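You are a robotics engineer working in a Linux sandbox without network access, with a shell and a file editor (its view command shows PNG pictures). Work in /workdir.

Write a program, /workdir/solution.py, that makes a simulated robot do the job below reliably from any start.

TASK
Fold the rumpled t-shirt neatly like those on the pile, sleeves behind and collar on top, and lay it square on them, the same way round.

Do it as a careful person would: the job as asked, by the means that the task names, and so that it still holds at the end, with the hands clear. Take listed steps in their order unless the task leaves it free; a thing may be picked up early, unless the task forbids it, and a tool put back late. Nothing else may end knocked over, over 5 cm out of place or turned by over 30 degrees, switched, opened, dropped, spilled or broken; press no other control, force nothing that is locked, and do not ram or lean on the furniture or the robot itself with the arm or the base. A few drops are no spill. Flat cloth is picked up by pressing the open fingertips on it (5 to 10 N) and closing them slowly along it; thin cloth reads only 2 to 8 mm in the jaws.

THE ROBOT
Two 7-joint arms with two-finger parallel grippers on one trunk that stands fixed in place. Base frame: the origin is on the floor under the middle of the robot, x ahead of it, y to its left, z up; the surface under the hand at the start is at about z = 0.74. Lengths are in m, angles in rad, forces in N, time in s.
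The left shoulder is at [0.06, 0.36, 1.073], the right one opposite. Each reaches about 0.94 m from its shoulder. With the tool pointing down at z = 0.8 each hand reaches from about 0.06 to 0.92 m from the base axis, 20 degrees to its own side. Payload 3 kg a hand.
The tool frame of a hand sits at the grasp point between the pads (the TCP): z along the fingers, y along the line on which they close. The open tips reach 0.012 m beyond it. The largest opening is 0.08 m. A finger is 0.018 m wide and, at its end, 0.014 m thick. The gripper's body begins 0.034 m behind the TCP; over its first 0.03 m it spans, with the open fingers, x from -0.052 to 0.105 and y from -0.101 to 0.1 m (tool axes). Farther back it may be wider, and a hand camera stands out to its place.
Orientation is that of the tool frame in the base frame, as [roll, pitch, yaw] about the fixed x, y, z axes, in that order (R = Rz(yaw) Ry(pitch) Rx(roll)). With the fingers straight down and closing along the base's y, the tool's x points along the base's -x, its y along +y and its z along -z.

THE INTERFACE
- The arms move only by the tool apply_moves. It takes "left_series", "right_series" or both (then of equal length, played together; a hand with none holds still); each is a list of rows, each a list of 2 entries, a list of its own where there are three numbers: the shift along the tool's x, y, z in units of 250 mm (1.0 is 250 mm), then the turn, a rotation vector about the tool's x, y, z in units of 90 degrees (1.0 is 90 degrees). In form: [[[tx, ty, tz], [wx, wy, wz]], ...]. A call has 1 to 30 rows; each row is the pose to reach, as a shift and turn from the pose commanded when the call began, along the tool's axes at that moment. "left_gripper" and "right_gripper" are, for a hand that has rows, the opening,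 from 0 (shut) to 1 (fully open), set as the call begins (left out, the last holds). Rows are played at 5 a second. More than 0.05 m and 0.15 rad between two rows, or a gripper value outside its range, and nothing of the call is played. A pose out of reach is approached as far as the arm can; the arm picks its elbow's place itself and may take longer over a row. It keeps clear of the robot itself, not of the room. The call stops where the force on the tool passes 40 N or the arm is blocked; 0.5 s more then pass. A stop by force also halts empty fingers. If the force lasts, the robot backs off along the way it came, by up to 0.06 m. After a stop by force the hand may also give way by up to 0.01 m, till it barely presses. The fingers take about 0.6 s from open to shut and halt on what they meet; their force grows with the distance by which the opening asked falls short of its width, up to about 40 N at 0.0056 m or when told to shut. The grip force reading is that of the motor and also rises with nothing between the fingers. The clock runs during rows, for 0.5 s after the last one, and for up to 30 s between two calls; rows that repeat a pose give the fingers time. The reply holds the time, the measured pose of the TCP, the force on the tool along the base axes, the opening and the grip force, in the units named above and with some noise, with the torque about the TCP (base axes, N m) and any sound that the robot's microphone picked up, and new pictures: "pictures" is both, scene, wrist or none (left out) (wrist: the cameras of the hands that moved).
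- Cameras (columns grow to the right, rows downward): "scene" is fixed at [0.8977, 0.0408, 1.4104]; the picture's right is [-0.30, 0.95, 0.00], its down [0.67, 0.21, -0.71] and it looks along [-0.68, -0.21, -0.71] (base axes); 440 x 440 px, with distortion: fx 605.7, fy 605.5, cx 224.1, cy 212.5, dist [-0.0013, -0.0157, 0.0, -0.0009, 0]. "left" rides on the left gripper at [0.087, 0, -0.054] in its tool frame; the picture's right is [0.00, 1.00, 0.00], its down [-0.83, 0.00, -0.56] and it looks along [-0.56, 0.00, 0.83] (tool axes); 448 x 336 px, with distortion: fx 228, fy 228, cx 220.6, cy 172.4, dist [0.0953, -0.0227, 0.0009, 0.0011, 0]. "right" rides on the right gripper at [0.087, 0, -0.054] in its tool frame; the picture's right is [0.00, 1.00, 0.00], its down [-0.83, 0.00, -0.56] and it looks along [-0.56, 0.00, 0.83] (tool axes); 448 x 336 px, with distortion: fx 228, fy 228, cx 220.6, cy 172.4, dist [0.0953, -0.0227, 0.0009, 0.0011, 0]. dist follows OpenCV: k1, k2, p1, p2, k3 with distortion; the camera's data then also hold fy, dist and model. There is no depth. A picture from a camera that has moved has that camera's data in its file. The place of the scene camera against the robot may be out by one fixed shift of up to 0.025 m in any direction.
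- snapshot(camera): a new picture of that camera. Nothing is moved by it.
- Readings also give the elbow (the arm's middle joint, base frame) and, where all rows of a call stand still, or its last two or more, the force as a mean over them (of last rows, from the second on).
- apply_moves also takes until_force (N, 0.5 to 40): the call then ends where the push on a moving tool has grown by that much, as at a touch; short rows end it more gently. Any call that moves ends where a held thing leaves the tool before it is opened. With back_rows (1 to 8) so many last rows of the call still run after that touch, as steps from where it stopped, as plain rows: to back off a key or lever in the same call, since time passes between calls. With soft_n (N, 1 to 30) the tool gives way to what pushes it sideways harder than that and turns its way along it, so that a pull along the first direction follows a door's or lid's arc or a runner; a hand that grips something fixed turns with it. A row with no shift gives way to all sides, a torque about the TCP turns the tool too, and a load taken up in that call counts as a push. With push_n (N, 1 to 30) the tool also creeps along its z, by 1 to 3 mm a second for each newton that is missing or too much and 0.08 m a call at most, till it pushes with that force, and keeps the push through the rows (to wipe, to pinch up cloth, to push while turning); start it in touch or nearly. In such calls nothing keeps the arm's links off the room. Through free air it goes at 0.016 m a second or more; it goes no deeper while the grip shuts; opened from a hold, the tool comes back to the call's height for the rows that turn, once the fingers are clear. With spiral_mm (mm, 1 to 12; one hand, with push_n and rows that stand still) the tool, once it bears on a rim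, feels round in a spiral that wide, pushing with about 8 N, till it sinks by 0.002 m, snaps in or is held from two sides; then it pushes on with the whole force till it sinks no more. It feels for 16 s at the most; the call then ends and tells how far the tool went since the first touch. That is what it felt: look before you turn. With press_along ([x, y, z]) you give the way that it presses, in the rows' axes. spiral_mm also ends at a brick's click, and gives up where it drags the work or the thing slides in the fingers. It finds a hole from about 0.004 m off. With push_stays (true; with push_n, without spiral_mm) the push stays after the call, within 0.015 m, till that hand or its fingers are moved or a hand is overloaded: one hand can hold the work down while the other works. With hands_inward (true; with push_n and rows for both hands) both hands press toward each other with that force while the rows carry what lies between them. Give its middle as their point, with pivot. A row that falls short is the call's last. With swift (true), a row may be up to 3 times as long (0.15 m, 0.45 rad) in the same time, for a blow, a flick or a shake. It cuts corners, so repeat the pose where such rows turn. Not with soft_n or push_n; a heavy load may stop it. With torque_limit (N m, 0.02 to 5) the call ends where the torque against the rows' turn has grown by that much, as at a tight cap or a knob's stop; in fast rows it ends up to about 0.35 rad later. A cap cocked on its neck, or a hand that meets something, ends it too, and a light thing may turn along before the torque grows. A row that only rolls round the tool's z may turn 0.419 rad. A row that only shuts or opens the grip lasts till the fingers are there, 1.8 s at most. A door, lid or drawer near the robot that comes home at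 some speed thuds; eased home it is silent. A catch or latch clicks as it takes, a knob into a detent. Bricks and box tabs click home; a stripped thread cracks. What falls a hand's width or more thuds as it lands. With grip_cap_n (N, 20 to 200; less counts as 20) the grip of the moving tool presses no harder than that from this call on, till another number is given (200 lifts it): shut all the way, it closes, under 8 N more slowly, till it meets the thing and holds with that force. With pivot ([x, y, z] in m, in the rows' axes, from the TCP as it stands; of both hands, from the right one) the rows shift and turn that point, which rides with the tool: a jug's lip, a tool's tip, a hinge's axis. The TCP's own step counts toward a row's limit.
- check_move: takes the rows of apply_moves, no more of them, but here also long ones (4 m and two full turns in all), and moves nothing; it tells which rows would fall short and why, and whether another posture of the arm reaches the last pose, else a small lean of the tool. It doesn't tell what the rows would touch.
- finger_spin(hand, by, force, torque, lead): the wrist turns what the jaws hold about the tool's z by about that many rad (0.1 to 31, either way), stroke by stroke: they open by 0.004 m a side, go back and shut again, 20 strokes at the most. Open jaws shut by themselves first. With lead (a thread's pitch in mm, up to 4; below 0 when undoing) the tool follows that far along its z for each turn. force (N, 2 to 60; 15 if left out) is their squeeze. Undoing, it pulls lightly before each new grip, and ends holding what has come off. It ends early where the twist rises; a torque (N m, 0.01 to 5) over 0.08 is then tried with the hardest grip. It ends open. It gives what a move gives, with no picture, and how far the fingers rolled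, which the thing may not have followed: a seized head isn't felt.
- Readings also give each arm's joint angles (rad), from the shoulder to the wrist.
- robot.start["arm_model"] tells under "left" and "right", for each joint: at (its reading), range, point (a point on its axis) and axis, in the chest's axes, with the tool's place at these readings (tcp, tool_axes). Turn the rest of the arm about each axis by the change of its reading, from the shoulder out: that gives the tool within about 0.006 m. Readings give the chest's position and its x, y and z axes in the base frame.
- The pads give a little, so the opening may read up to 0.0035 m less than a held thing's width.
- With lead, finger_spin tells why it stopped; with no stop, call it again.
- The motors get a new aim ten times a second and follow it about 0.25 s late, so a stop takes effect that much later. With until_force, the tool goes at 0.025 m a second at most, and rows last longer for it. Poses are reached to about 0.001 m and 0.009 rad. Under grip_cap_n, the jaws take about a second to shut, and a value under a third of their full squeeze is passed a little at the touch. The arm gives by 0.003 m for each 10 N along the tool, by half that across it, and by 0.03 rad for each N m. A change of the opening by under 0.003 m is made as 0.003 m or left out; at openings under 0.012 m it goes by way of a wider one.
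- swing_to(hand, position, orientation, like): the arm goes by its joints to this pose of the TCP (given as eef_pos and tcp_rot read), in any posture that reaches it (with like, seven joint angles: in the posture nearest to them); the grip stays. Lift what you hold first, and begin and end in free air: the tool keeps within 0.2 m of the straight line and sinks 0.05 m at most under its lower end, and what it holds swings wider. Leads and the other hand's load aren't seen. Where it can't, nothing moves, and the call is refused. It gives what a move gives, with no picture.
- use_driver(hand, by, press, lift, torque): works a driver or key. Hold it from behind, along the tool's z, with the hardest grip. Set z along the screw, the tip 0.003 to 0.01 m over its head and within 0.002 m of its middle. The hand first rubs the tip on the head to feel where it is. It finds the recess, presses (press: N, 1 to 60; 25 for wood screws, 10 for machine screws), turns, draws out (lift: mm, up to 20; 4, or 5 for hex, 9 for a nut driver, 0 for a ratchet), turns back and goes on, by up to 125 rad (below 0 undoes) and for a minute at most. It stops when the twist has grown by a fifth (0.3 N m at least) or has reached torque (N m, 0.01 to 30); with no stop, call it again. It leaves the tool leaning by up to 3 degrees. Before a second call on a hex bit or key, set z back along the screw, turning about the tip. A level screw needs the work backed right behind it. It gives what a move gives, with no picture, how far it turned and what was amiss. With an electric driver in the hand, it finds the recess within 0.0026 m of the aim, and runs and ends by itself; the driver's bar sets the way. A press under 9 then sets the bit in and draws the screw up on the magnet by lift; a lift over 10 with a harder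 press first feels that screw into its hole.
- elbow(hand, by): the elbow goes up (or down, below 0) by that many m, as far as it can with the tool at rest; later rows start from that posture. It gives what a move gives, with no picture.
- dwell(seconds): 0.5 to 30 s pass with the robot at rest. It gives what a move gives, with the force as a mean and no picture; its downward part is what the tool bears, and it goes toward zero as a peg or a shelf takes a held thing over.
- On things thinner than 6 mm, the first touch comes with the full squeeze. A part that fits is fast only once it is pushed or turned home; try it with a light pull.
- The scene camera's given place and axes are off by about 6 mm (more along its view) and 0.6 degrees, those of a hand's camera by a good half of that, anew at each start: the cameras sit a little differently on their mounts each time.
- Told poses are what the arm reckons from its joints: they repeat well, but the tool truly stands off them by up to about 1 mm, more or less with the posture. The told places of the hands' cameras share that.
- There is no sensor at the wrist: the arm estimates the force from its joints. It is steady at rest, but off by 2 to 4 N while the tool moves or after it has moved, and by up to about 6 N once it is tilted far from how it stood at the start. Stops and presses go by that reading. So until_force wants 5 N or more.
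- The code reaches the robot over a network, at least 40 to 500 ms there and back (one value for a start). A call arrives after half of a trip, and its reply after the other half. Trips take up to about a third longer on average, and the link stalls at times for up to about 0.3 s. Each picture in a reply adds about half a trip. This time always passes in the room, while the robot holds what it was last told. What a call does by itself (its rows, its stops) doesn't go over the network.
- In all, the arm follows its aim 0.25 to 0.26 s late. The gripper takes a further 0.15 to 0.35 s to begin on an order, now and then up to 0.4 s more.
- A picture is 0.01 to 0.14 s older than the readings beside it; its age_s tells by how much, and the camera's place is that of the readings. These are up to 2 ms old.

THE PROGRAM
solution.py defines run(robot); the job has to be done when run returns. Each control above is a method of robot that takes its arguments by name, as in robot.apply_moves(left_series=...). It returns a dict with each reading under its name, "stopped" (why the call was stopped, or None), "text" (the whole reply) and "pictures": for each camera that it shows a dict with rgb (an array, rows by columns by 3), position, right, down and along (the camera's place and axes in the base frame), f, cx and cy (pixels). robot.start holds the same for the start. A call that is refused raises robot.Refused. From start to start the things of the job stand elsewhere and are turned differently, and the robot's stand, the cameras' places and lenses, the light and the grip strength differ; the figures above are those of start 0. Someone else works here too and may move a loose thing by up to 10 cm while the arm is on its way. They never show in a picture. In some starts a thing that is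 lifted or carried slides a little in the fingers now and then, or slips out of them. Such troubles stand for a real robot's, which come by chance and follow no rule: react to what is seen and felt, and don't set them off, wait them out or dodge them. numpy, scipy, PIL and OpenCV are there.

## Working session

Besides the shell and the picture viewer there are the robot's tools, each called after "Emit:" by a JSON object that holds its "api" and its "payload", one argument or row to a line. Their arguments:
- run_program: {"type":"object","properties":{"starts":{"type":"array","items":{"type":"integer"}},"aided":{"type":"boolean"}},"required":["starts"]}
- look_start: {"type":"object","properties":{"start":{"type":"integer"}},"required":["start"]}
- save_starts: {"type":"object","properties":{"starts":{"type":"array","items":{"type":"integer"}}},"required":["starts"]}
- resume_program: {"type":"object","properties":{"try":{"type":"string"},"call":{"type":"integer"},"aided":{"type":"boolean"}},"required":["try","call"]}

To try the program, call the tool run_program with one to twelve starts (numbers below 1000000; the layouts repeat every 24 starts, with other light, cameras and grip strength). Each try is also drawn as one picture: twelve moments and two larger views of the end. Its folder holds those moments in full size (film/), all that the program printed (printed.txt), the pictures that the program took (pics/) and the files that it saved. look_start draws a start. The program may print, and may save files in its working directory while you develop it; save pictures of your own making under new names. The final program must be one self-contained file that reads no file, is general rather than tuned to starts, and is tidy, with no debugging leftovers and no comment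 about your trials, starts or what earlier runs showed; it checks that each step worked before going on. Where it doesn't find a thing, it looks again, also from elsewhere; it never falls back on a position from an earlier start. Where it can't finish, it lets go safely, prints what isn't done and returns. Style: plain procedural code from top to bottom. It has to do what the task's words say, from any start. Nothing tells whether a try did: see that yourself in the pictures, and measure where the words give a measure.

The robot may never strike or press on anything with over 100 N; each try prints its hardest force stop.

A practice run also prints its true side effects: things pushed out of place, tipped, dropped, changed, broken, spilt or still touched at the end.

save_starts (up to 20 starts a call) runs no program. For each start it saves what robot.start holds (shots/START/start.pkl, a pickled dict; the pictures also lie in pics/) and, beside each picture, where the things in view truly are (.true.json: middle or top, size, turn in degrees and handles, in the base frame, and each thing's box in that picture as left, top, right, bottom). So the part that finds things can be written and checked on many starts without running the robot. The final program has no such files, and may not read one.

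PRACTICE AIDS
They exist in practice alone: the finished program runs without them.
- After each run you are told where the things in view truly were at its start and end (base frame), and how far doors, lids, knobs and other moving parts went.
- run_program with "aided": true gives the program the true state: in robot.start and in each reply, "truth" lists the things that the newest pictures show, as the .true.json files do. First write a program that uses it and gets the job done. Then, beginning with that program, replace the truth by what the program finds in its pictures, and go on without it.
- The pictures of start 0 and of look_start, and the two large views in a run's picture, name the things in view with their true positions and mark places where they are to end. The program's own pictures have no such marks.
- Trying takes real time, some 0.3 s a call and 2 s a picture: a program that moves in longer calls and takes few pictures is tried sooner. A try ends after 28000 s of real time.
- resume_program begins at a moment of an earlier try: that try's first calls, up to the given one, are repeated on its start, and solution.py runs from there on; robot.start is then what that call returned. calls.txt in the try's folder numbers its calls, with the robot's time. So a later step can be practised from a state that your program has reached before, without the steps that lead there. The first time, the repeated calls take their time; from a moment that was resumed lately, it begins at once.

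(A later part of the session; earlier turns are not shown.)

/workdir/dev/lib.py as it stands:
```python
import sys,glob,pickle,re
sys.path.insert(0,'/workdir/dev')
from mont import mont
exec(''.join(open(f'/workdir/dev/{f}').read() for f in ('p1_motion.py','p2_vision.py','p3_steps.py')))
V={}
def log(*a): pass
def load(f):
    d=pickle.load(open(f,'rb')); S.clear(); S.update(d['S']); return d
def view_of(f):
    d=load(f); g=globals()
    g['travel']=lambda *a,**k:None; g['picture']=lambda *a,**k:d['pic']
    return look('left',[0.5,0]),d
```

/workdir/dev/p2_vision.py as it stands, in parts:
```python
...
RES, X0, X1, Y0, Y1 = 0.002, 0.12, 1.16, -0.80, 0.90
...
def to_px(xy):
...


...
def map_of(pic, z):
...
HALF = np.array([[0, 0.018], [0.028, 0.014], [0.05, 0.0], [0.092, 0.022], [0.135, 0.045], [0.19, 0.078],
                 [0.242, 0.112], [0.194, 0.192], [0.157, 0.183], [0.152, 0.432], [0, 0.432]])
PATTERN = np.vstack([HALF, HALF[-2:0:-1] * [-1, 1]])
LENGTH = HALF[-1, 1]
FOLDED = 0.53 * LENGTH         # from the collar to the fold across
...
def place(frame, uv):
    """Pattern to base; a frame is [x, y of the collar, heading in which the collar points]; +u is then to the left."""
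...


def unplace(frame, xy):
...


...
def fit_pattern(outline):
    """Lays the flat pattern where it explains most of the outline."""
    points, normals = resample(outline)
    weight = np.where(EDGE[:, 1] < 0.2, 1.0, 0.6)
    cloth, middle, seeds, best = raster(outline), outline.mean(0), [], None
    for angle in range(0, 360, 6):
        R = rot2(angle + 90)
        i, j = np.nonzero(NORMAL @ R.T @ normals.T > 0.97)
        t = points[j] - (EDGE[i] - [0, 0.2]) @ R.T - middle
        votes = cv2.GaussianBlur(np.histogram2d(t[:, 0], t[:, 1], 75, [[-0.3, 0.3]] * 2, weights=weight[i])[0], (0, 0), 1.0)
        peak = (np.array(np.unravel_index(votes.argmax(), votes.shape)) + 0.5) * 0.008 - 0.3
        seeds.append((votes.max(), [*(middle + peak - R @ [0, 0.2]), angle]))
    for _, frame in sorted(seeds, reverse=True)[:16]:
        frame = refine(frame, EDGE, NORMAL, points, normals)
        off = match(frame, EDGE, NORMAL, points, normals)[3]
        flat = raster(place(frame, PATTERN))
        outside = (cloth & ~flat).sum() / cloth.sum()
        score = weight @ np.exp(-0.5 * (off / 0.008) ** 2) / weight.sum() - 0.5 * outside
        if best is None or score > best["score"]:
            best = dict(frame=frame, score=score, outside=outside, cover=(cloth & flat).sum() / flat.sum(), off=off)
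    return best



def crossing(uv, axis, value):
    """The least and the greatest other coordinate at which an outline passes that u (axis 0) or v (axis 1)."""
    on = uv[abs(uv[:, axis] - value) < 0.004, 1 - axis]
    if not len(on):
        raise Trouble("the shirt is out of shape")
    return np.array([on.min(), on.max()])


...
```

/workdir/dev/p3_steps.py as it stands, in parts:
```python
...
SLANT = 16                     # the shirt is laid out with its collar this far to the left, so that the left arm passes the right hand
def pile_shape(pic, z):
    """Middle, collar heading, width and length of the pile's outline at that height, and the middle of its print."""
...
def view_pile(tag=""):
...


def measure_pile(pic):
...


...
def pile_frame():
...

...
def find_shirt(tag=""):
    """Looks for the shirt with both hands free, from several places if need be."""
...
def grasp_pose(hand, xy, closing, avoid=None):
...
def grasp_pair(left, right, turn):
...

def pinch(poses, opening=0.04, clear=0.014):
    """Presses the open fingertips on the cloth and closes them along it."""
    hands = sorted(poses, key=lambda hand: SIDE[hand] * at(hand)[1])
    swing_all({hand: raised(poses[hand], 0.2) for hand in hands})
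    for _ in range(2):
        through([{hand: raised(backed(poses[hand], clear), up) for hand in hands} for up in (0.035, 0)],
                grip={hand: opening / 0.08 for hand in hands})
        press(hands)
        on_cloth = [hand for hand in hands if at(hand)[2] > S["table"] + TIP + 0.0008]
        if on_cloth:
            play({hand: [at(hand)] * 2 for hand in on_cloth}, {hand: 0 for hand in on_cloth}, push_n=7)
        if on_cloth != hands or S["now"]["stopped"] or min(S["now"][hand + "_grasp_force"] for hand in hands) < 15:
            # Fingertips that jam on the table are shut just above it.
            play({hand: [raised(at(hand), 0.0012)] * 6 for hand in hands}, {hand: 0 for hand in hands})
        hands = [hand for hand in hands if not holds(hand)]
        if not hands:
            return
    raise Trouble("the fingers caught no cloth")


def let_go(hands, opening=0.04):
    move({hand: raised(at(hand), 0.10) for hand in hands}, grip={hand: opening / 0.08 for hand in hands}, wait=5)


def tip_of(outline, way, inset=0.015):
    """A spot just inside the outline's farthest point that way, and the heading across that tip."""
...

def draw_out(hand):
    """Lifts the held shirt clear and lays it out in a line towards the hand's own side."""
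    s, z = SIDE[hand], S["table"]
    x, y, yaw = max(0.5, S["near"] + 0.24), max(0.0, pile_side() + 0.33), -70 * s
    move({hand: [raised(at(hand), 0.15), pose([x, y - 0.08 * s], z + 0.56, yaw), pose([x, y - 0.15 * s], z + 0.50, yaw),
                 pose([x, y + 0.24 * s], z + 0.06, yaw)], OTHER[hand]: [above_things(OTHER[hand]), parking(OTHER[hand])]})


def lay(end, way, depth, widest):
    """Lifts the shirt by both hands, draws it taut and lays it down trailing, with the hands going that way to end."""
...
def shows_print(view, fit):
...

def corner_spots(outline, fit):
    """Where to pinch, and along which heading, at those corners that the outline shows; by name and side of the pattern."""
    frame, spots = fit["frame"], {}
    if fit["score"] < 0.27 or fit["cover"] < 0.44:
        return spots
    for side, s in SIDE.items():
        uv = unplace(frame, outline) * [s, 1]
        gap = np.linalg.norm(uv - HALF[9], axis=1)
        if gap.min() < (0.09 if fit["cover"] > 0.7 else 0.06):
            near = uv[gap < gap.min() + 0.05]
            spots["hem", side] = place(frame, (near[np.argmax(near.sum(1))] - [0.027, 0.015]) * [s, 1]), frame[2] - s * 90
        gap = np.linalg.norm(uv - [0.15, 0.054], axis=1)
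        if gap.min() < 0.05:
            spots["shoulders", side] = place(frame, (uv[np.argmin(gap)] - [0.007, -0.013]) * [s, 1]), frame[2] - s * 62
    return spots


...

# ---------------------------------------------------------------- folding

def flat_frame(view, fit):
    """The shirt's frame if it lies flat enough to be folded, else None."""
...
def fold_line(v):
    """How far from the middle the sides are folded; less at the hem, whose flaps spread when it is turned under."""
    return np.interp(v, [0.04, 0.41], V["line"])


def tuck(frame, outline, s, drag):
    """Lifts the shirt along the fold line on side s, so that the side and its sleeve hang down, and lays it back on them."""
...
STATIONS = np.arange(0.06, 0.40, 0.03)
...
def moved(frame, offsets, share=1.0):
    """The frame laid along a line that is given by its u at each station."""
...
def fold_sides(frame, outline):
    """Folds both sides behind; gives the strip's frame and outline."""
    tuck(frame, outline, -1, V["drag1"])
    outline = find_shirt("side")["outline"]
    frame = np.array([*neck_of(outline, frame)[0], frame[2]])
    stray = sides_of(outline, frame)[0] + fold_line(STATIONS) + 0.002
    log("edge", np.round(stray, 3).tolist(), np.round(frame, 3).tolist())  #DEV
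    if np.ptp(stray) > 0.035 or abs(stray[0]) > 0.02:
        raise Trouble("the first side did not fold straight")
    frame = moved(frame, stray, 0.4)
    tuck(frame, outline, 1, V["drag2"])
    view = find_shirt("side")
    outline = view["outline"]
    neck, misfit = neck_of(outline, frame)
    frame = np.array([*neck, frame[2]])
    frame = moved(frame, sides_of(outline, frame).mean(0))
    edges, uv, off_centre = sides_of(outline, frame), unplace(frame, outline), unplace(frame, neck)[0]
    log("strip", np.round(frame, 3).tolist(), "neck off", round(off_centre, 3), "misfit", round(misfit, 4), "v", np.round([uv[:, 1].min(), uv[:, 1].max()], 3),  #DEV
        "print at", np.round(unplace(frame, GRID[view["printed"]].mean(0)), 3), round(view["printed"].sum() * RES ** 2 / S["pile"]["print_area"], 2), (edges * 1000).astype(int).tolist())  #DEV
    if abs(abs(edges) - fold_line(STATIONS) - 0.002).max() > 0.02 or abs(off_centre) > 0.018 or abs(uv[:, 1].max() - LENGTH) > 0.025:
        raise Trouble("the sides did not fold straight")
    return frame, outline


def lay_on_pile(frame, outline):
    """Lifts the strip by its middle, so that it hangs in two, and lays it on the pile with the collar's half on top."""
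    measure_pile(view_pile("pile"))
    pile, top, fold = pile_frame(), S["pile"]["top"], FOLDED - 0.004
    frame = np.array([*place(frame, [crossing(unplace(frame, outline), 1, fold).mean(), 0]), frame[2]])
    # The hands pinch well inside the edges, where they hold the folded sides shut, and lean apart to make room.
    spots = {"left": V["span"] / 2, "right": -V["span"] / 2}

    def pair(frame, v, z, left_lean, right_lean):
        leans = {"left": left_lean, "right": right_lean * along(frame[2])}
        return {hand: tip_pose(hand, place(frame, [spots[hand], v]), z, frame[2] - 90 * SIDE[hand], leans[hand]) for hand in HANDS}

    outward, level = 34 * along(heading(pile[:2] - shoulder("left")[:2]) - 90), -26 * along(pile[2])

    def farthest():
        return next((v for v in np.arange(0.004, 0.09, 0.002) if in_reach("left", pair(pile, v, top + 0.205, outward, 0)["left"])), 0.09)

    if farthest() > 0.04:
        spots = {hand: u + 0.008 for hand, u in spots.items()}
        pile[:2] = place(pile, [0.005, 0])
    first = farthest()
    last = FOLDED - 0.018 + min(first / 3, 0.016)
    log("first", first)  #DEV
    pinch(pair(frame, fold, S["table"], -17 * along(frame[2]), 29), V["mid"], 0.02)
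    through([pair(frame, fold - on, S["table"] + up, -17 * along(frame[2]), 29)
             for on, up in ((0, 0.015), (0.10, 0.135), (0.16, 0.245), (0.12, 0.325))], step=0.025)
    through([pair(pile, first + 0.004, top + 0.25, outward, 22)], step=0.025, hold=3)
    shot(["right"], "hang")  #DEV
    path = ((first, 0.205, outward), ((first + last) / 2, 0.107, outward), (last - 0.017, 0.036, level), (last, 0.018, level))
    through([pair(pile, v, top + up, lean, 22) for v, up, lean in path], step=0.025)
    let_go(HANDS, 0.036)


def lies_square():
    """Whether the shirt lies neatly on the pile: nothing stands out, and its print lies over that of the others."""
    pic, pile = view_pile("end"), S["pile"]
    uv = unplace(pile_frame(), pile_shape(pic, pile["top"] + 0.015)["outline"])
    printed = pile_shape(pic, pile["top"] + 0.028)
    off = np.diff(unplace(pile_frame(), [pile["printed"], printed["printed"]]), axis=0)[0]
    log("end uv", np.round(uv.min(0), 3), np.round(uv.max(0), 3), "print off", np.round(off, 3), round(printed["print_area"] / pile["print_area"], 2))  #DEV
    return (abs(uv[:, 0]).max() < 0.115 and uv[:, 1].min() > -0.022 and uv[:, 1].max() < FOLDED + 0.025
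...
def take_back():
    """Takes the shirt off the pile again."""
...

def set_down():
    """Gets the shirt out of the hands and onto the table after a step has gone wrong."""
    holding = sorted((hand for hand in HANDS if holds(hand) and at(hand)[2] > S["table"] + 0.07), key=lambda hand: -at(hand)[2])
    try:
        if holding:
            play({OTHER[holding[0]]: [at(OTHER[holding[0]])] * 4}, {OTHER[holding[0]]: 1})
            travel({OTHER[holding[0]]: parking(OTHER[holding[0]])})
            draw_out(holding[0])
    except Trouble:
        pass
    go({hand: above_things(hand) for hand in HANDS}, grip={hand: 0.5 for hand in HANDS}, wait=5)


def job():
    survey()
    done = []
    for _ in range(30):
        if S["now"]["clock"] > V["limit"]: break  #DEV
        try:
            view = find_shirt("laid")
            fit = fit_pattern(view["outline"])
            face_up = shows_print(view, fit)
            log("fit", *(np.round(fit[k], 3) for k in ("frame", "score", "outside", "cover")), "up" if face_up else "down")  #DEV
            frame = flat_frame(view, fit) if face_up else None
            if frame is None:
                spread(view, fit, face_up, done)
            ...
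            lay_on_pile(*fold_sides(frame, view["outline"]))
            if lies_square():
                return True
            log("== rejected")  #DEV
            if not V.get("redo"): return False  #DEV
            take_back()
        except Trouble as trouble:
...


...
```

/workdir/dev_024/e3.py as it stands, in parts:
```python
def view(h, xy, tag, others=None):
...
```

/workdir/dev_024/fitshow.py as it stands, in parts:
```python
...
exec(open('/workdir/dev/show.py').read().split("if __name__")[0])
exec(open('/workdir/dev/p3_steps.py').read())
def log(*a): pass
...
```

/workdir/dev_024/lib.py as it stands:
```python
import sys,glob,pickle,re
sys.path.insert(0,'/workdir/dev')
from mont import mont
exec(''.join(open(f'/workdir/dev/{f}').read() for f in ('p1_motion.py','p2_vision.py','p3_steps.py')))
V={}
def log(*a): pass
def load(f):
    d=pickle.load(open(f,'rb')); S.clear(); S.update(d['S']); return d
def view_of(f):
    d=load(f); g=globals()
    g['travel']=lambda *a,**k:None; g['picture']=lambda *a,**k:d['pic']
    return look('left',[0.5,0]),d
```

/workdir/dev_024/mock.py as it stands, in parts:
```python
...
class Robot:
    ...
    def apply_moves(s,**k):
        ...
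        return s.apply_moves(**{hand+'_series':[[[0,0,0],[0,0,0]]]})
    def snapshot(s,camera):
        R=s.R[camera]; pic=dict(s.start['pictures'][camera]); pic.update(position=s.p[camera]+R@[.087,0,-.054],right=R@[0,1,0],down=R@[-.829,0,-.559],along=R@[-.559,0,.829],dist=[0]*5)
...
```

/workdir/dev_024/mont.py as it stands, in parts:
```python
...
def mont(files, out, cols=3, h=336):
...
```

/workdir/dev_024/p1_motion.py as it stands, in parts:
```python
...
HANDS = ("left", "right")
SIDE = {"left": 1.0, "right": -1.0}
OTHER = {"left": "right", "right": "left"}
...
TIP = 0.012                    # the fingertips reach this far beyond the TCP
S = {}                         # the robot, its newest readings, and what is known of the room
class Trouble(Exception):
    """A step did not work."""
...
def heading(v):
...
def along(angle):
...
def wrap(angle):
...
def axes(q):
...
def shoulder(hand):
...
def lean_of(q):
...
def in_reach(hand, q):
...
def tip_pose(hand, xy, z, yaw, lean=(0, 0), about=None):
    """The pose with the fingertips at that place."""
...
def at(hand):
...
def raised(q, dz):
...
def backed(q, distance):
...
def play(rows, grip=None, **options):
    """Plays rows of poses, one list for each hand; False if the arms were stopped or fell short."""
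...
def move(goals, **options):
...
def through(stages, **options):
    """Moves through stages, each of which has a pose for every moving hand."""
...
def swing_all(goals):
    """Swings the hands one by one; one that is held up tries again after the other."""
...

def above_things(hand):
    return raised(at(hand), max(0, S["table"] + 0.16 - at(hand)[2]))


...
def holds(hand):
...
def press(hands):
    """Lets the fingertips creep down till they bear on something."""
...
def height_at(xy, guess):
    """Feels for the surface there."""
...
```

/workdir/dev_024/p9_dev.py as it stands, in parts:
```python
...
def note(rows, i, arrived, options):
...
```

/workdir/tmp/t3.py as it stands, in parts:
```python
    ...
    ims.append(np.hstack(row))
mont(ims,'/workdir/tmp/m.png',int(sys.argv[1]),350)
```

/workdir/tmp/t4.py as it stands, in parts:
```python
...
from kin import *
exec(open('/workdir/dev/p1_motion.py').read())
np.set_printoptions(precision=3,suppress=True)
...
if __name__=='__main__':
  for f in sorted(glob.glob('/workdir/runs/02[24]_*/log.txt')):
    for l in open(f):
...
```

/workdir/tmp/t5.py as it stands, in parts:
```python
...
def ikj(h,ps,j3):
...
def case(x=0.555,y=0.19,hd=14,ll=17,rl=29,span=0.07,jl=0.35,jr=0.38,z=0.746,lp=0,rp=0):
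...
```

```bash
cd /workdir && cat > tmp/t6.py <<'EOF'
exec(open('/workdir/tmp/t5.py').read().split("if __name__=='__main__':\n  print")[0])
for x in (0.555,0.60,0.655):
  for y in (0.03,0.08,0.13,0.19):
    s=f'x {x} y {y}: '
    for ll,rl in ((19,27),(26,26)):
        s+=f' | {ll}/{rl} '+' '.join('%.3f'%case(x=x,y=y,ll=ll,rl=rl,jl=jl,jr=jr)[0] for jl,jr in ((0.1,1.0),(0.35,0.8),(0.35,1.0),(0.35,1.2),(0.7,1.0)))
    print(s,[round(case(x=x,y=y,jr=j)[3][2],3) for j in (0.38,0.8,1.0,1.2)])
c=np.array([.56,.19]);n=along(104)
for j in (0.38,.7,1.0,1.2): print(ikj('right',tip_pose('right',c-n*.035,.746,104,27*along(14)),j),ikj('right',tip_pose('right',c-n*.035,.946,104,27*along(14)),j))
EOF
python3 tmp/t6.py
cat > tmp/t7.py <<'EOF'
exec(open('/workdir/dev/lib.py').read())
PILES={0:(.487,-.442),1:(.587,-.442),3:(.487,-.342),4:(.437,-.242),5:(.537,-.292),8:(.437,-.292),13:(.587,-.342),14:(.537,-.392),17:(.437,-.492),18:(.637,-.392)}
for k,p in PILES.items():
    pile=np.array([p[0]+0.12,p[1],0]); s=f'{k:2d} {p}'
    out=34*along(heading(pile[:2]-shoulder('left')[:2])-90)
    for u in (0.035,0.048,0.06):
        s+=f' | u{u}:'
        for lim in (45,55,68):
            f=next(v for v in np.arange(0.004,0.2,0.002) if in_reach('left',q:=tip_pose('left',place(pile,[u,v]),1.005,-90,out)) and lean_of(q)<=lim)
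            s+=f' {f:.3f}({lean_of(q):.0f})'
    print(s)
EOF
python3 tmp/t7.py
```

```text
x 0.555 y 0.03:  | 19/27 0.164 0.156 0.188 0.202 0.305 | 26/26 0.186 0.154 0.184 0.198 0.191 [np.float64(1.251), np.float64(1.193), np.float64(1.129), np.float64(1.048)]
x 0.555 y 0.08:  | 19/27 0.166 0.148 0.176 0.190 0.300 | 26/26 0.194 0.166 0.192 0.203 0.217 [np.float64(1.237), np.float64(1.177), np.float64(1.119), np.float64(1.047)]
x 0.555 y 0.13:  | 19/27 0.169 0.147 0.172 0.184 0.290 | 26/26 0.201 0.177 0.198 0.208 0.212 [np.float64(1.218), np.float64(1.16), np.float64(1.108), np.float64(1.046)]
x 0.555 y 0.19:  | 19/27 0.172 0.151 0.171 0.181 0.269 | 26/26 0.206 0.186 0.202 0.211 0.200 [np.float64(1.191), np.float64(1.137), np.float64(1.093), np.float64(1.042)]
x 0.6 y 0.03:  | 19/27 0.158 0.164 0.189 0.204 0.276 | 26/26 0.172 0.149 0.175 0.189 0.288 [np.float64(1.229), np.float64(1.173), np.float64(1.119), np.float64(1.052)]
x 0.6 y 0.08:  | 19/27 0.156 0.154 0.177 0.191 0.270 | 26/26 0.178 0.154 0.177 0.190 0.275 [np.float64(1.213), np.float64(1.158), np.float64(1.108), np.float64(1.049)]
x 0.6 y 0.13:  | 19/27 0.156 0.148 0.168 0.181 0.259 | 26/26 0.183 0.161 0.180 0.192 0.253 [np.float64(1.193), np.float64(1.141), np.float64(1.096), np.float64(1.045)]
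x 0.6 y 0.19:  | 19/27 0.157 0.145 0.162 0.172 0.241 | 26/26 0.187 0.168 0.183 0.192 0.219 [np.float64(1.163), np.float64(1.116), np.float64(1.08), np.float64(1.039)]
x 0.655 y 0.03:  | 19/27 0.153 0.166 0.184 0.197 0.247 | 26/26 0.160 0.152 0.172 0.184 0.253 [np.float64(1.195), np.float64(1.145), np.float64(1.102), np.float64(1.05)]
x 0.655 y 0.08:  | 19/27 0.148 0.157 0.174 0.185 0.240 | 26/26 0.162 0.151 0.168 0.180 0.242 [np.float64(1.176), np.float64(1.129), np.float64(1.09), np.float64(1.046)]
x 0.655 y 0.13:  | 19/27 0.145 0.149 0.164 0.174 0.230 | 26/26 0.164 0.151 0.166 0.176 0.227 [np.float64(1.153), np.float64(1.11), np.float64(1.077), np.float64(1.04)]
x 0.655 y 0.19:  | 19/27 0.140 0.142 0.153 0.161 0.214 | 26/26 0.164 0.152 0.164 0.172 0.206 [np.float64(1.114), np.float64(1.081), np.float64(1.057), np.float64(1.031)]
[ 0.418  0.97   0.38   1.587  0.289  0.459 -1.453] [ 0.398  0.587  0.38   1.663  0.321  0.737 -1.336]
[ 0.127  1.122  0.7    1.584 -0.357  0.468 -1.057] [ 0.133  0.679  0.7    1.673  0.014  0.709 -1.156]
[-0.084  1.366  1.     1.531 -0.928  0.638 -0.764] [-0.089  0.86   1.     1.66  -0.384  0.749 -0.921]
[-0.178  1.563  1.2    1.504 -1.231  0.804 -0.666] [-0.199  1.048  1.2    1.634 -0.698  0.844 -0.755]
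 0 (0.487, -0.442) | u0.035: 0.034(45) 0.008(55) 0.004(57) | u0.048: 0.016(45) 0.004(49) 0.004(49) | u0.06: 0.004(44) 0.004(44) 0.004(44)
 1 (0.587, -0.442) | u0.035: 0.134(45) 0.108(55) 0.090(68) | u0.048: 0.116(45) 0.090(55) 0.074(68) | u0.06: 0.098(45) 0.074(55) 0.058(68)
 3 (0.487, -0.342) | u0.035: 0.004(34) 0.004(34) 0.004(34) | u0.048: 0.004(34) 0.004(34) 0.004(34) | u0.06: 0.004(34) 0.004(34) 0.004(34)
 4 (0.437, -0.242) | u0.035: 0.004(34) 0.004(34) 0.004(34) | u0.048: 0.004(34) 0.004(34) 0.004(34) | u0.06: 0.004(34) 0.004(34) 0.004(34)
 5 (0.537, -0.292) | u0.035: 0.004(34) 0.004(34) 0.004(34) | u0.048: 0.004(34) 0.004(34) 0.004(34) | u0.06: 0.004(34) 0.004(34) 0.004(34)
 8 (0.437, -0.292) | u0.035: 0.004(34) 0.004(34) 0.004(34) | u0.048: 0.004(34) 0.004(34) 0.004(34) | u0.06: 0.004(34) 0.004(34) 0.004(34)
13 (0.587, -0.342) | u0.035: 0.010(45) 0.004(47) 0.004(47) | u0.048: 0.004(42) 0.004(42) 0.004(42) | u0.06: 0.004(39) 0.004(39) 0.004(39)
14 (0.537, -0.392) | u0.035: 0.016(45) 0.004(50) 0.004(50) | u0.048: 0.004(44) 0.004(44) 0.004(44) | u0.06: 0.004(40) 0.004(40) 0.004(40)
17 (0.437, -0.492) | u0.035: 0.068(45) 0.036(55) 0.016(68) | u0.048: 0.044(45) 0.014(55) 0.004(62) | u0.06: 0.024(45) 0.004(51) 0.004(51)
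18 (0.637, -0.392) | u0.035: 0.116(45) 0.094(54) 0.078(68) | u0.048: 0.100(45) 0.078(55) 0.062(68) | u0.06: 0.086(45) 0.064(55) 0.050(68)
```

```bash
cd /workdir && grep -h -B2 -A1 "SHORT" runs/024_start{48,49,50,51,57,62}/log.txt | sed -E 's/ j\[[^]]*\]//g; s/; the commanded pose is now the measured one//; s/want.*//' | cut -c1-300
```

```text
#3 height_at<survey t=5.7/9 | r [0.341, -0.192, 0.77] [0, 0, 0] F[-1.2, -0.3, -0.4] w=0.0318 g=0.0
#4 press<height_at t=7.5/13 | r [0.342, -0.192, 0.754] [0, 0, 0] F[-0.7, -0.4, 0.0] w=0.0318 g=0.1
#5 press<height_at t=8.6/14 | r [0.342, -0.192, 0.752] [0, 0, 0] F[-0.3, -0.5, -0.5] w=0.0318 g=0.1 SHORT stopped in row 2 (right hand): the force on the tool passed its limit at 40 N (the readings are from after the stop) 
#6 travel<view_pile t=11.8/19 | l [0.36, 0.42, 1.141] [-45, 0, 0] F[-2.0, 0.8, -2.9] w=0.0801 g=0.1 | r [0.501, -0.433, 1.101] [0, 0, 30] F[-0.4, -0.8, 0.4] w=0.0795 g=0.1
--
#22 swing_all<pinch t=47.5/491 | l [0.438, -0.022, 0.953] [-68, 0, 0] F[-1.2, 1.2, -1.5] w=0.0801 g=0.0
#23 through<pinch t=49.2/520 | l [0.438, -0.022, 0.768] [-68, 0, 0] F[-1.6, 1.1, -1.4] w=0.045 g=0.0
#24 press<pinch t=50.9/551 | l [0.437, -0.022, 0.752] [-68, 0, 0] F[-0.4, 2.1, -1.0] w=0.045 g=0.1 SHORT stopped in row 6 (left hand): the force on the tool passed its limit at 40 N (the readings are from after the stop) 
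#25 press<pinch t=52.7/585 | l [0.438, -0.022, 0.752] [-68, 0, 0] F[-3.2, 5.4, 7.3] w=0.0447 g=0.0
--
#54 press<pinch t=127.2/1332 | r [0.407, 0.239, 0.752] [110, 0, 0] F[-0.1, -1.7, 3.9] w=0.045 g=0.6
#55 press<pinch t=129.0/1335 | r [0.407, 0.239, 0.752] [110, 0, 0] F[-1.5, -4.0, 8.6] w=0.0453 g=1.3
#56 pinch<untangle t=130.2/1341 | r [0.407, 0.24, 0.752] [110, 0, 0] F[-2.3, -2.9, 4.6] w=0.0036 g=40.1 SHORT stopped in row 3 (right hand): the force on the tool passed its limit at 40 N (the readings are from after the stop) 
#57 draw_out<untangle t=136.9/1412 | r [0.509, -0.213, 0.832] [70, 0, -1] F[-0.8, -0.5, 0.5] w=0.0036 g=41.9 | l [0.36, 0.441, 1.142] [-45, 0, 0] F[-0.9, 0.4, -3.0] w=0.0795 g=0.1
--
#98 press<pinch t=241.2/2422 | r [0.42, 0.24, 0.752] [95, 0, 0] F[-0.2, 0.0, 1.1] w=0.045 g=0.1
#99 press<pinch t=243.0/2434 | r [0.42, 0.241, 0.752] [95, 0, 0] F[-1.9, -3.3, 8.0] w=0.045 g=0.7
#100 pinch<untangle t=244.1/2443 | r [0.42, 0.241, 0.752] [95, 0, 0] F[-3.5, -0.6, 0.5] w=0.006 g=7.8 SHORT stopped in row 3 (right hand): the force on the tool passed its limit at 40 N (the readings are from after the stop) 
#101 draw_out<untangle t=251.6/2458 | r [0.509, -0.211, 0.832] [70, 0, 0] F[-0.2, 0.0, 0.3] w=0.0405 g=0.1 | l [0.359, 0.438, 1.143] [-45, 0, 0] F[-2.4, 0.4, -5.1] w=0.0801 g=0.0
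--
#106 through<pinch t=259.6/2469 | l [0.423, 0.236, 0.768] [-92, 0, 0] F[-2.4, 0.9, -0.8] w=0.045 g=0.0
#107 press<pinch t=261.4/2477 | l [0.423, 0.236, 0.752] [-92, 0, 0] F[-5.2, 0.5, 11.7] w=0.045 g=0.9
#108 pinch<untangle t=262.6/2485 | l [0.424, 0.236, 0.752] [-92, 0, 0] F[-4.7, 1.4, 1.6] w=0.0045 g=22.7 SHORT stopped in row 3 (left hand): the force on the tool passed its limit at 40 N (the readings are from after the stop) 
#109 through<lay t=266.0/2500 | l [0.789, 0.249, 1.116] [-102, 0, -1] F[-2.2, 0.9, -1.4] w=0.0306 g=0.0 | r [0.786, -0.234, 1.116] [60, 0, -1] F[-0.6, -0.7, -0.9] w=0.0405 g=0.0
--
#2 pic 01_survey_r
#3 height_at<survey t=6.3/9 | r [0.43, -0.193, 0.77] [0, 0, 0] F[-1.2, 0.0, -1.3] w=0.032 g=0.0
#4 press<height_at t=8.4/14 | r [0.43, -0.192, 0.752] [0, 0, 0] F[0.1, -0.2, -1.4] w=0.032 g=0.2 SHORT stopped in row 6 (right hand): the force on the tool passed its limit at 40 N (the readings are from after the stop) 
#5 press<height_at t=10.4/17 | r [0.43, -0.192, 0.752] [0, 0, 0] F[-2.5, -1.9, 7.2] w=0.032 g=0.0
--
#3 height_at<survey t=5.6/8 | r [0.428, -0.19, 0.77] [0, 0, 0] F[0.0, 0.0, -0.2] w=0.0322 g=0.2
#4 press<height_at t=7.5/14 | r [0.428, -0.19, 0.753] [0, 0, 0] F[0.0, -0.5, 1.1] w=0.0322 g=0.1
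#5 press<height_at t=8.4/16 | r [0.428, -0.19, 0.752] [0, 0, 0] F[-0.2, -0.4, -1.5] w=0.0322 g=0.1 SHORT stopped in row 2 (right hand): the force on the tool passed its limit at 40 N (the readings are from after the stop) 
#6 travel<view_pile t=11.8/20 | l [0.36, 0.42, 1.141] [-45, 0, 0] F[-1.8, -1.6, -0.3] w=0.08 g=0.1 | r [0.594, -0.441, 1.101] [0, 0, 30] F[1.6, 0.4, -0.5] w=0.08 g=0.0
--
#139 press<pinch t=345.4/3373 | r [0.412, 0.352, 0.757] [114, 10, 4] F[-1.3, -0.1, 0.3] w=0.0445 g=0.1
#140 press<pinch t=347.3/3376 | r [0.412, 0.353, 0.754] [114, 10, 4] F[-2.5, -5.5, 6.4] w=0.0451 g=1.4
#141 pinch<untangle t=348.5/3384 | r [0.412, 0.353, 0.754] [114, 10, 4] F[-1.0, -1.0, 0.9] w=0.0061 g=0.7 SHORT stopped in row 3 (right hand): the force on the tool passed its limit at 40 N (the readings are from after the stop) 
#142 draw_out<untangle t=355.2/3443 | r [0.507, -0.107, 0.864] [70, 2, -1] F[-0.5, -0.4, 1.2] w=0.0042 g=27.2 | l [0.36, 0.439, 1.142] [-45, 0, 0] F[-1.1, -0.1, 1.0] w=0.08 g=0.0
--
#81 press<pinch t=212.2/1851 | r [0.564, 0.136, 0.759] [102, 29, 6] F[-3.2, 0.4, 10.5] w=0.05 g=0.0 | l [0.543, 0.236, 0.758] [-77, -17, -4] F[-1.1, -0.2, 8.4] w=0.0501 g=0.0
#82 pinch<lay_on_pile t=215.0/1941 | r [0.566, 0.138, 0.759] [102, 28, 5] F[-2.8, -1.6, 6.9] w=0.0053 g=27.1 | l [0.542, 0.238, 0.759] [-77, -16, -4] F[0.8, -1.2, 6.7] w=0.0062 g=19.7
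#83 through<lay_on_pile t=216.0/1970 | l [0.54, 0.238, 0.76] [-77, -17, -4] F[1.2, 1.4, -0.2] w=0.0062 g=19.6 | r [0.564, 0.14, 0.761] [102, 29, 6] F[-1.2, 0.0, -0.1] w=0.0052 g=26.8 SHORT stopped in row 2 (right hand): the arm was blocked (forearm on the other arm) 
TROUBLE stopped in row 2 (right hand): the arm was blocked (forearm on the other arm)
--
#127 through<pinch t=331.0/3011 | l [0.589, 0.409, 0.767] [-97, 0, 0] F[1.5, 0.3, 0.0] w=0.0449 g=0.1
#128 press<pinch t=332.8/3024 | l [0.589, 0.409, 0.752] [-97, 0, 0] F[1.5, -2.0, 8.0] w=0.0452 g=0.3
#129 pinch<untangle t=333.8/3031 | l [0.588, 0.41, 0.752] [-97, 0, 0] F[0.8, -0.6, -0.2] w=0.0316 g=2.4 SHORT stopped in row 2 (left hand): the force on the tool passed its limit at 40 N (the readings are from after the stop) 
#130 through<pinch t=335.0/3041 | l [0.589, 0.408, 0.768] [-97, 0, 0] F[3.2, -0.1, 0.4] w=0.0454 g=0.0
#131 press<pinch t=336.9/3055 | l [0.589, 0.408, 0.752] [-97, 0, 0] F[-2.2, -0.3, 11.5] w=0.0454 g=0.2
#132 pinch<untangle t=338.0/3063 | l [0.589, 0.409, 0.752] [-97, 0, 0] F[0.2, -0.6, 4.3] w=0.0045 g=27.4 SHORT stopped in row 3 (left hand): the force on the tool passed its limit at 40 N (the readings are from after the stop) 
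#133 through<lay t=341.6/3096 | l [0.79, 0.469, 1.113] [-93, 0, -1] F[1.0, -0.3, -0.3] w=0.0043 g=26.8 | r [0.786, 0.045, 1.107] [75, 11, -20] F[-0.8, 0.1, -1.7] w=0.0042 g=27.3
--
#142 press<pinch t=362.4/3205 | l [0.426, 0.511, 0.755] [-69, 0, 0] F[0.4, -0.1, 1.0] w=0.0449 g=0.0
#143 press<pinch t=364.2/3220 | l [0.426, 0.511, 0.752] [-69, 0, 0] F[1.1, -0.9, 7.1] w=0.0452 g=0.1
#144 pinch<untangle t=365.3/3230 | l [0.426, 0.512, 0.753] [-69, 0, 0] F[2.6, -0.1, 0.6] w=0.0083 g=3.2 SHORT stopped in row 3 (left hand): the force on the tool passed its limit at 40 N (the readings are from after the stop) 
#145 draw_out<untangle t=372.0/3245 | l [0.556, 0.355, 0.925] [-70, 0, 0] F[0.6, 0.2, 2.3] w=0.0398 g=0.1 | r [0.358, -0.418, 1.146] [45, 0, 0] F[-1.4, -0.7, -0.8] w=0.0799 g=0.1
--
#45 through<pinch t=115.1/1299 | l [0.584, 0.217, 0.768] [-98, 0, 0] F[0.1, 1.3, -1.4] w=0.0449 g=0.1
#46 press<pinch t=117.1/1317 | l [0.585, 0.217, 0.753] [-98, 0, 0] F[1.0, 2.7, 7.8] w=0.0449 g=0.2
#47 pinch<untangle t=118.4/1328 | l [0.585, 0.217, 0.753] [-98, 0, 0] F[0.5, 0.5, -0.9] w=0.0035 g=22.6 SHORT stopped in row 3 (left hand): the force on the tool passed its limit at 40 N (the readings are from after the stop) 
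#48 through<lay t=121.9/1364 | l [0.789, 0.275, 1.114] [-94, 0, 0] F[0.9, -0.2, -1.0] w=0.0035 g=23.2 | r [0.788, -0.154, 1.11] [74, 1, -5] F[0.8, -1.0, 0.8] w=0.0055 g=2.5
--
#98 press<pinch t=249.0/2479 | r [0.414, -0.159, 0.756] [76, 0, 0] F[1.0, -0.9, 2.1] w=0.0449 g=0.1
#99 press<pinch t=251.0/2485 | r [0.415, -0.159, 0.753] [76, 0, 0] F[-1.1, -1.9, 7.6] w=0.0449 g=0.1
#100 pinch<untangle t=252.4/2494 | r [0.415, -0.159, 0.754] [77, 0, 0] F[-0.1, -0.1, 1.3] w=0.0038 g=23.4 SHORT stopped in row 3 (right hand): the force on the tool passed its limit at 40 N (the readings are from after the stop) 
#101 draw_out<untangle t=259.5/2558 | r [0.555, -0.126, 0.895] [70, 2, -2] F[0.0, 0.2, 1.6] w=0.0038 g=22.9 | l [0.359, 0.44, 1.141] [-45, 0, 0] F[0.4, 0.5, -1.1] w=0.0796 g=0.1
```

```bash
cd /workdir && python3 - <<'EOF'
p=open('dev/p3_steps.py').read()
def rep(a,b):
    global p
    assert p.count(a)==1,(p.count(a),a)
    p=p.replace(a,b)
def between(a,b,new):
    global p
    i=p.index(a); j=p.index(b,i); p=p[:i]+new+p[j:]

between('def pinch(','def let_go','''def shut(hands):
    """Closes the pressed fingertips along the cloth; those that stand on the bare table would jam, and are eased off it."""
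    on_cloth = [hand for hand in hands if at(hand)[2] > S["table"] + TIP + 0.0012]
    if on_cloth:
        play({hand: [at(hand)] * 2 for hand in on_cloth}, {hand: 0 for hand in on_cloth}, push_n=7)
    if on_cloth != hands or S["now"]["stopped"] or min(S["now"][hand + "_grasp_force"] for hand in hands) < 5:
        for ease in (0.0026, 0.0012, 0.0012):
            if play({hand: [raised(at(hand), 0.0012 if hand in on_cloth else ease)] * 6 for hand in hands}, {hand: 0 for hand in hands}):
                break


def pinch(poses, opening=0.04, clear=0.014):
    """Presses the open fingertips on the cloth and closes them along it."""
    hands = sorted(poses, key=lambda hand: SIDE[hand] * at(hand)[1])
    swing_all({hand: raised(poses[hand], 0.2) for hand in hands})
    if len(hands) == 2 and np.linalg.norm((poses["left"] - poses["right"])[:2]) < 0.15:
        through([{hand: raised(poses[hand], 0.09) for hand in hands}])
        drop_elbow("right")
    for _ in range(2):
        through([{hand: raised(backed(poses[hand], clear), up) for hand in hands} for up in (0.035, 0)],
                grip={hand: opening / 0.08 for hand in hands})
        press(hands)
        shut(hands)
        hands = [hand for hand in hands if not holds(hand)]
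        if not hands:
            return
    raise Trouble("the fingers caught no cloth")


''')
rep('''        draw_out(hand)
        held, other''','''        draw_out(hand)
        if not holds(hand):
            raise Trouble("the shirt slipped")
        held, other''')
between('def corner_spots','# ---------------------------------------------------------------- folding','''def corner_spots(outline, frame):
    """Where to pinch, and along which heading, at those corners that the outline shows; by name and side of the pattern."""
    spots = {}
    for side, s in SIDE.items():
        uv = unplace(frame, outline) * [s, 1]
        gap = np.linalg.norm(uv - HALF[9], axis=1)
        if gap.min() < 0.08:
            near = uv[gap < gap.min() + 0.05]
            spots["hem", side] = place(frame, (near[np.argmax(near.sum(1))] - [0.027, 0.015]) * [s, 1]), frame[2] - s * 90
        gap = np.linalg.norm(uv - [0.15, 0.054], axis=1)
        if gap.min() < 0.05:
            spots["shoulders", side] = place(frame, (uv[np.argmin(gap)] - [0.007, -0.013]) * [s, 1]), frame[2] - s * 62
    return spots


def cuffs(view, fit, face_up, done):
    """The cuffs that can be made out, the plainest first, each with the hand of its own side."""
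    outline = view["outline"]
    if fit["sure"]:
        tips = {side: tip_of(outline, along(fit["frame"][2] + 75 * s), 0.018) for side, s in SIDE.items()}
        gaps = {side: np.linalg.norm(tips[side][0] - place(fit["frame"], HALF[6] * [s, 1])) for side, s in SIDE.items()}
        return [(side if face_up else OTHER[side], tips[side]) for side in sorted(HANDS, key=gaps.get) if gaps[side] < 0.09]
    if fit["cover"] < 0.38 or done[-1:] not in (["untangle"], ["turn"]):
        return []
    # Laid down by a hem corner and a shoulder, the shirt has one blunt end, whose far corner is a cuff.
    side = max(HANDS, key=lambda side: np.ptp(outline[SIDE[side] * outline[:, 1] > max(SIDE[side] * outline[:, 1]) - 0.06, 0]))
    face_up = view["printed"].sum() * RES ** 2 > 0.3 * S["pile"]["print_area"]
    return [(side if face_up else OTHER[side], tip_of(outline, along(56 * SIDE[side]), 0.015))]


def spread(view, fit, face_up, done):
    """One step towards a shirt that lies flat and face up on the bench; done lists the earlier steps."""
    outline, spots = view["outline"], corner_spots(view["outline"], fit["frame"])
    lays = {"shoulders": (place(S["bench"], [0, 0.07]), SLANT, 0.40, 0.31)}
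    if S["bench"][0] < 0.845:                      # farther out, the arms are too short to lay it by the hem
        lays["hem"] = (place(S["bench"], [0, LENGTH - 0.015]), SLANT + 180, 0.42, 0.26)
    stuck = len(done) > 4 and not {"untangle", "turn", "fold"} & set(done[-4:])
    for name in sorted(lays, key=lambda name: name in done[-1:]) if fit["sure"] and face_up and not stuck else ():
        left, right = spots.get((name, "left")), spots.get((name, "right"))
        if not left or not right or np.linalg.norm(left[0] - right[0]) < 0.2 or abs(wrap(heading(left[0] - right[0]) - 90)) > 75:
            continue
        poses = grasp_pair(left, right, wrap(90 + SLANT - heading(left[0] - right[0])))
        if poses:
            done.append(name)
            log("==", name)  #DEV
            pinch(poses)
            return lay(*lays[name])
    # Held by a cuff in the hand of its own side, and by the far hem corner in the other, the shirt comes to lie face up.
    starts = [("turn", *cuff) for cuff in cuffs(view, fit, face_up, done) if done[-3:] != ["turn"] * 3]
    for count in done.count("untangle") + np.arange(8):
        starts += [("untangle", hand, tip_of(outline, along(73 + 135 * count), 0.02)) for hand in (HANDS if count % 2 else HANDS[::-1])]
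    for name, hand, spot in starts:
        grasp = grasp_pose(hand, *spot)
        if grasp is not None:
            done.append(name)
            log("==", name, hand)  #DEV
            return untangle(hand, grasp, 0.38 if name == "turn" else 0.425)
    raise Trouble("no hand can get at the shirt")


''')
rep('return np.interp(v, [0.04, 0.41], V["line"])','return np.interp(v, [0.04, 0.41], [0.082, 0.078])')
rep('''    tuck(frame, outline, -1, V["drag1"])''','''    tuck(moved(frame, 0 * STATIONS - 0.004), outline, -1, 0.02)''')
rep('''tuck(frame, outline, 1, V["drag2"])''','''tuck(frame, outline, 1, 0.008)''')
rep('abs(off_centre) > 0.018','abs(off_centre) > 0.02')
between('def lay_on_pile','def set_down','''def lay_on_pile(frame, outline):
    """Lifts the strip by its middle, so that it hangs in two, and lays it on the pile with the collar's half on top."""
    measure_pile(view_pile("pile"))
    pile, top, fold = pile_frame(), S["pile"]["top"], FOLDED - 0.004
    frame = np.array([*place(frame, [crossing(unplace(frame, outline), 1, fold).mean(), 0]), frame[2]])
    # The hands pinch well inside the edges, where they hold the folded sides shut, and lean apart to make room.
    spots = {"left": 0.035, "right": -0.035}

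    def pair(frame, v, z, left_lean, right_lean):
        leans = {"left": left_lean, "right": right_lean * along(frame[2])}
        return {hand: tip_pose(hand, place(frame, [spots[hand], v]), z, frame[2] - 90 * SIDE[hand], leans[hand]) for hand in HANDS}

    outward, level = 34 * along(heading(pile[:2] - shoulder("left")[:2]) - 90), -26 * along(pile[2])

    def farthest(lean):
        """How near to the pile's far edge the left hand gets without leaning more than that."""
        poses = ((v, pair(pile, v, top + 0.205, outward, 0)["left"]) for v in np.arange(0.004, 0.14, 0.002))
        return next((v for v, q in poses if in_reach("left", q) and lean_of(q) < lean), 0.14)

    if farthest(45) > 0.02:
        spots = {hand: u + 0.008 for hand, u in spots.items()}
        pile[:2] = place(pile, [0.005, 0])
    first = farthest(V["lean"])
    last = FOLDED - 0.02 + max(0, first - 0.04) * 0.7
    log("first", first)  #DEV
    pinch(pair(frame, fold, S["table"], -V["ll"] * along(frame[2]), 27), V["mid"], 0.02)
    through([pair(frame, fold - on, S["table"] + up, -V["ll"] * along(frame[2]), 27)
             for on, up in ((0, 0.015), (0.10, 0.135), (0.16, 0.245), (0.12, 0.325))], step=0.025)
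    through([pair(pile, first + 0.004, top + 0.25, outward, 22)], step=0.025, hold=3)
    if not all(holds(hand) for hand in HANDS):
        raise Trouble("the shirt slipped")
    path = ((first, 0.205, outward), ((first + last) / 2, 0.107, outward), (last - 0.017, 0.036, level), (last, 0.02, level))
    through([pair(pile, v, top + up, lean, 22) for v, up, lean in path], step=0.025)
    let_go(HANDS, 0.036)


def on_pile():
    """The outline of the heap, and how far the top print lies off its proper place (u, v) and how much of it shows."""
    pic, pile = view_pile("end"), S["pile"]
    uv = unplace(pile_frame(), pile_shape(pic, pile["top"] + 0.015)["outline"])
    seen = pile_shape(pic, pile["top"] + 0.028)
    off = np.diff(unplace(pile_frame(), [pile["printed"], seen["printed"]]), axis=0)[0] + [0, 0.02]
    log("end uv", np.round(uv.min(0), 3), np.round(uv.max(0), 3), "print off", np.round(off, 3), round(seen["print_area"] / pile["print_area"], 2))  #DEV
    return uv, off, seen["print_area"] / pile["print_area"]


def draw_forward(off):
    """Pinches the folded shirt under the collar and draws it forward to the pile's far edge."""
    pile = pile_frame()
    pinch({"right": tip_pose("right", place(pile, [off[0], off[1] + V["pv"]]), S["pile"]["top"] + 0.012, pile[2] + 90)}, V["po"], 0.03)
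    here = at("right")
    there = here + [*(along(pile[2]) * (off[1] + 0.004)), 0, 0, 0, 0]
    move({"right": [raised(here, 0.008), raised(there, 0.008), raised(there, 0.001)]}, step=0.012)
    let_go(["right"], V["po"] + 0.008)


def squared_up():
    """Whether the shirt lies neatly on the pile, once it has been drawn forward if it fell short."""
    uv, off, shown = on_pile()
    if 0.013 < off[1] < 0.08 and abs(off[0]) < 0.02:
        draw_forward(off)
        uv, off, shown = on_pile()
    return (abs(uv[:, 0]).max() < 0.11 and uv[:, 1].min() > -0.022 and uv[:, 1].max() < FOLDED + 0.022
            and abs(off[0]) < 0.02 and abs(off[1]) < 0.018 and shown > 0.85)


def clear_pile():
    """Takes the shirt off the pile again, if it is felt to lie there."""
    pile = S["pile"]
    if height_at(pile["middle"], pile["top"] + 0.03) > pile["top"] + 0.003:
        pinch({"right": tip_pose("right", pile["middle"], pile["top"] + 0.01, 0)}, 0.05, 0.035)
        move({"right": raised(at("right"), 0.42)})
        draw_out("right")
        let_go(["right"])
        S["shirt"] = at("right")[:2] + [0, 0.18]


''')
rep('''            if lies_square():
                return True
            log("== rejected")  #DEV
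            if not V.get("redo"): return False  #DEV
            take_back()''','''            if squared_up():
                log("== accepted")  #DEV
                if not V.get("back"):  #DEV
                    return True
            else: log("== rejected")  #DEV
            if not V.get("redo"): return False  #DEV
            clear_pile()
            if V.get("back"): view_pile("pile"); find_shirt("laid"); return False  #DEV''')
open('dev/p3_steps.py','w').write(p)

p=open('dev/p2_vision.py').read()
rep('''cover=(cloth & flat).sum() / flat.sum(), off=off)
    return best
''','''cover=(cloth & flat).sum() / flat.sum())
    return dict(best, sure=best["cover"] > 0.44 and best["score"] > (0.27 if best["cover"] > 0.7 else 0.33))
''')
p=p.replace("\n\n\n\ndef crossing","\n\n\ndef crossing")
open('dev/p2_vision.py','w').write(p)

p=open('dev/p1_motion.py').read()
rep('''def above_things(hand):''','''def drop_elbow(hand):
    """Swings the elbow out to the shoulder's height, which turns the wrist away from the other arm."""
    try:
        S["now"] = S["robot"].elbow(hand=hand, by=float(min(-0.02, shoulder(hand)[2] + 0.02 - S["now"][hand + "_elbow"][2])))
        note({h: [at(h)] for h in HANDS}, 0, not S["now"]["stopped"], {})  #DEV
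    except S["robot"].Refused as refusal:
        print(refusal)


def above_things(hand):''')
open('dev/p1_motion.py','w').write(p)

p=open('dev/mock.py').read()
rep("    def snapshot(","""    def elbow(s,hand,by): return s.apply_moves(**{hand+'_series':[[[0,0,0],[0,0,0]]]})
    def snapshot(""")
open('dev/mock.py','w').write(p)
EOF
cat dev/build.py; cat dev/seq.sh
cat > tmp/t1.py <<'EOF'
exec(open('/workdir/dev/lib.py').read())
ims=[]
fs=[]
for a in sys.argv[2:]: fs+=sorted(glob.glob('/workdir/runs/'+a+'.pkl'))
class Done(Exception): pass
for f in fs:
    if '03_laid' in f: continue
    try: v,d=view_of(f)
    except Trouble as t: print(f,t); continue
    top=map_of(d['pic'],0.744)[:,:,::-1].copy()
    top=np.clip(top*(215/np.median(top[top.sum(-1)>0])),0,255).astype(np.uint8)
    fit=fit_pattern(v['outline']); up=shows_print(v,fit)
    if up and flat_frame(v,fit) is not None: continue
    act={}
    def pinch(p,*a): act.update(p); raise Done
    def untangle(h,g,e): act[h]=g; raise Done
    done=['untangle']
    try: spread(v,fit,up,done)
    except Done: pass
    cv2.polylines(top,[to_px(v['outline']).astype(np.int32)],True,(0,255,255),1)
    if fit['sure']: cv2.polylines(top,[to_px(place(fit['frame'],PATTERN)).astype(np.int32)],True,(0,0,255),1)
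    for h,q in act.items():
        R=axes(q); t=q[:3]+TIP*R[:,2]
        cv2.polylines(top,[to_px([t[:2]+.02*R[:2,1],t[:2]-.02*R[:2,1]]).astype(np.int32)],False,(255,0,255) if h=='left' else (0,128,255),4)
    c=to_px(v['outline'].mean(0)).astype(int); top=np.pad(top,((200,200),(200,200),(0,0)))
    im=top[c[1]+85:c[1]+305,c[0]+40:c[0]+360].copy()
    cv2.putText(im,f.split('start')[1][:5]+f" {fit['score']:.2f} c{fit['cover']:.2f} {'UP' if up else 'dn'} {done[-1][:5]}",(2,16),0,0.6,(0,0,255),2)
    ims.append(cv2.resize(im,(240,165),interpolation=cv2.INTER_AREA))
mont(ims,'/workdir/tmp/m.png',int(sys.argv[1]),165)
EOF
python3 tmp/t1.py 8 '024_start*/*laid*' '021_start*/*laid*'
```

```text
import sys, pickle, numpy as np, glob
starts=[int(s) for s in sys.argv[1].split(',')] if len(sys.argv)>1 and sys.argv[1] else []
keys={}
for i,s in enumerate(starts):
    try: keys[tuple(float(x) for x in np.round(pickle.load(open(f'/workdir/shots/{s%24}/start.pkl','rb'))['left_eef_pos'],2))]=i
    except FileNotFoundError: pass
src=''.join(open(f).read() for f in sorted(glob.glob('/workdir/dev/p[0-9]_*.py')))
src+=f"\nSTART_KEYS = {keys!r}\n"+open('/workdir/dev/variants.py').read()
for x in sys.argv[2:]: src+=open(f'/workdir/dev/{x}.py').read()
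open('/workdir/solution.py','w').write(src)
compile(src,'solution.py','exec')
for d in $(ls -d runs/$1_* | sort -t t -k3 -n); do echo "${d##*start}: $(grep '^==\|^TROUB\|^length\|^FATAL\|^Trace\|^REFUS' $d/log.txt | sed 's/== //; s/length //; s/TROUBLE \(.\{0,22\}\).*/T(\1)/; s/REFUSED.*/REFUSED/' | tr '\n' ' ') $(grep -c SHORT $d/log.txt)S"; done
```

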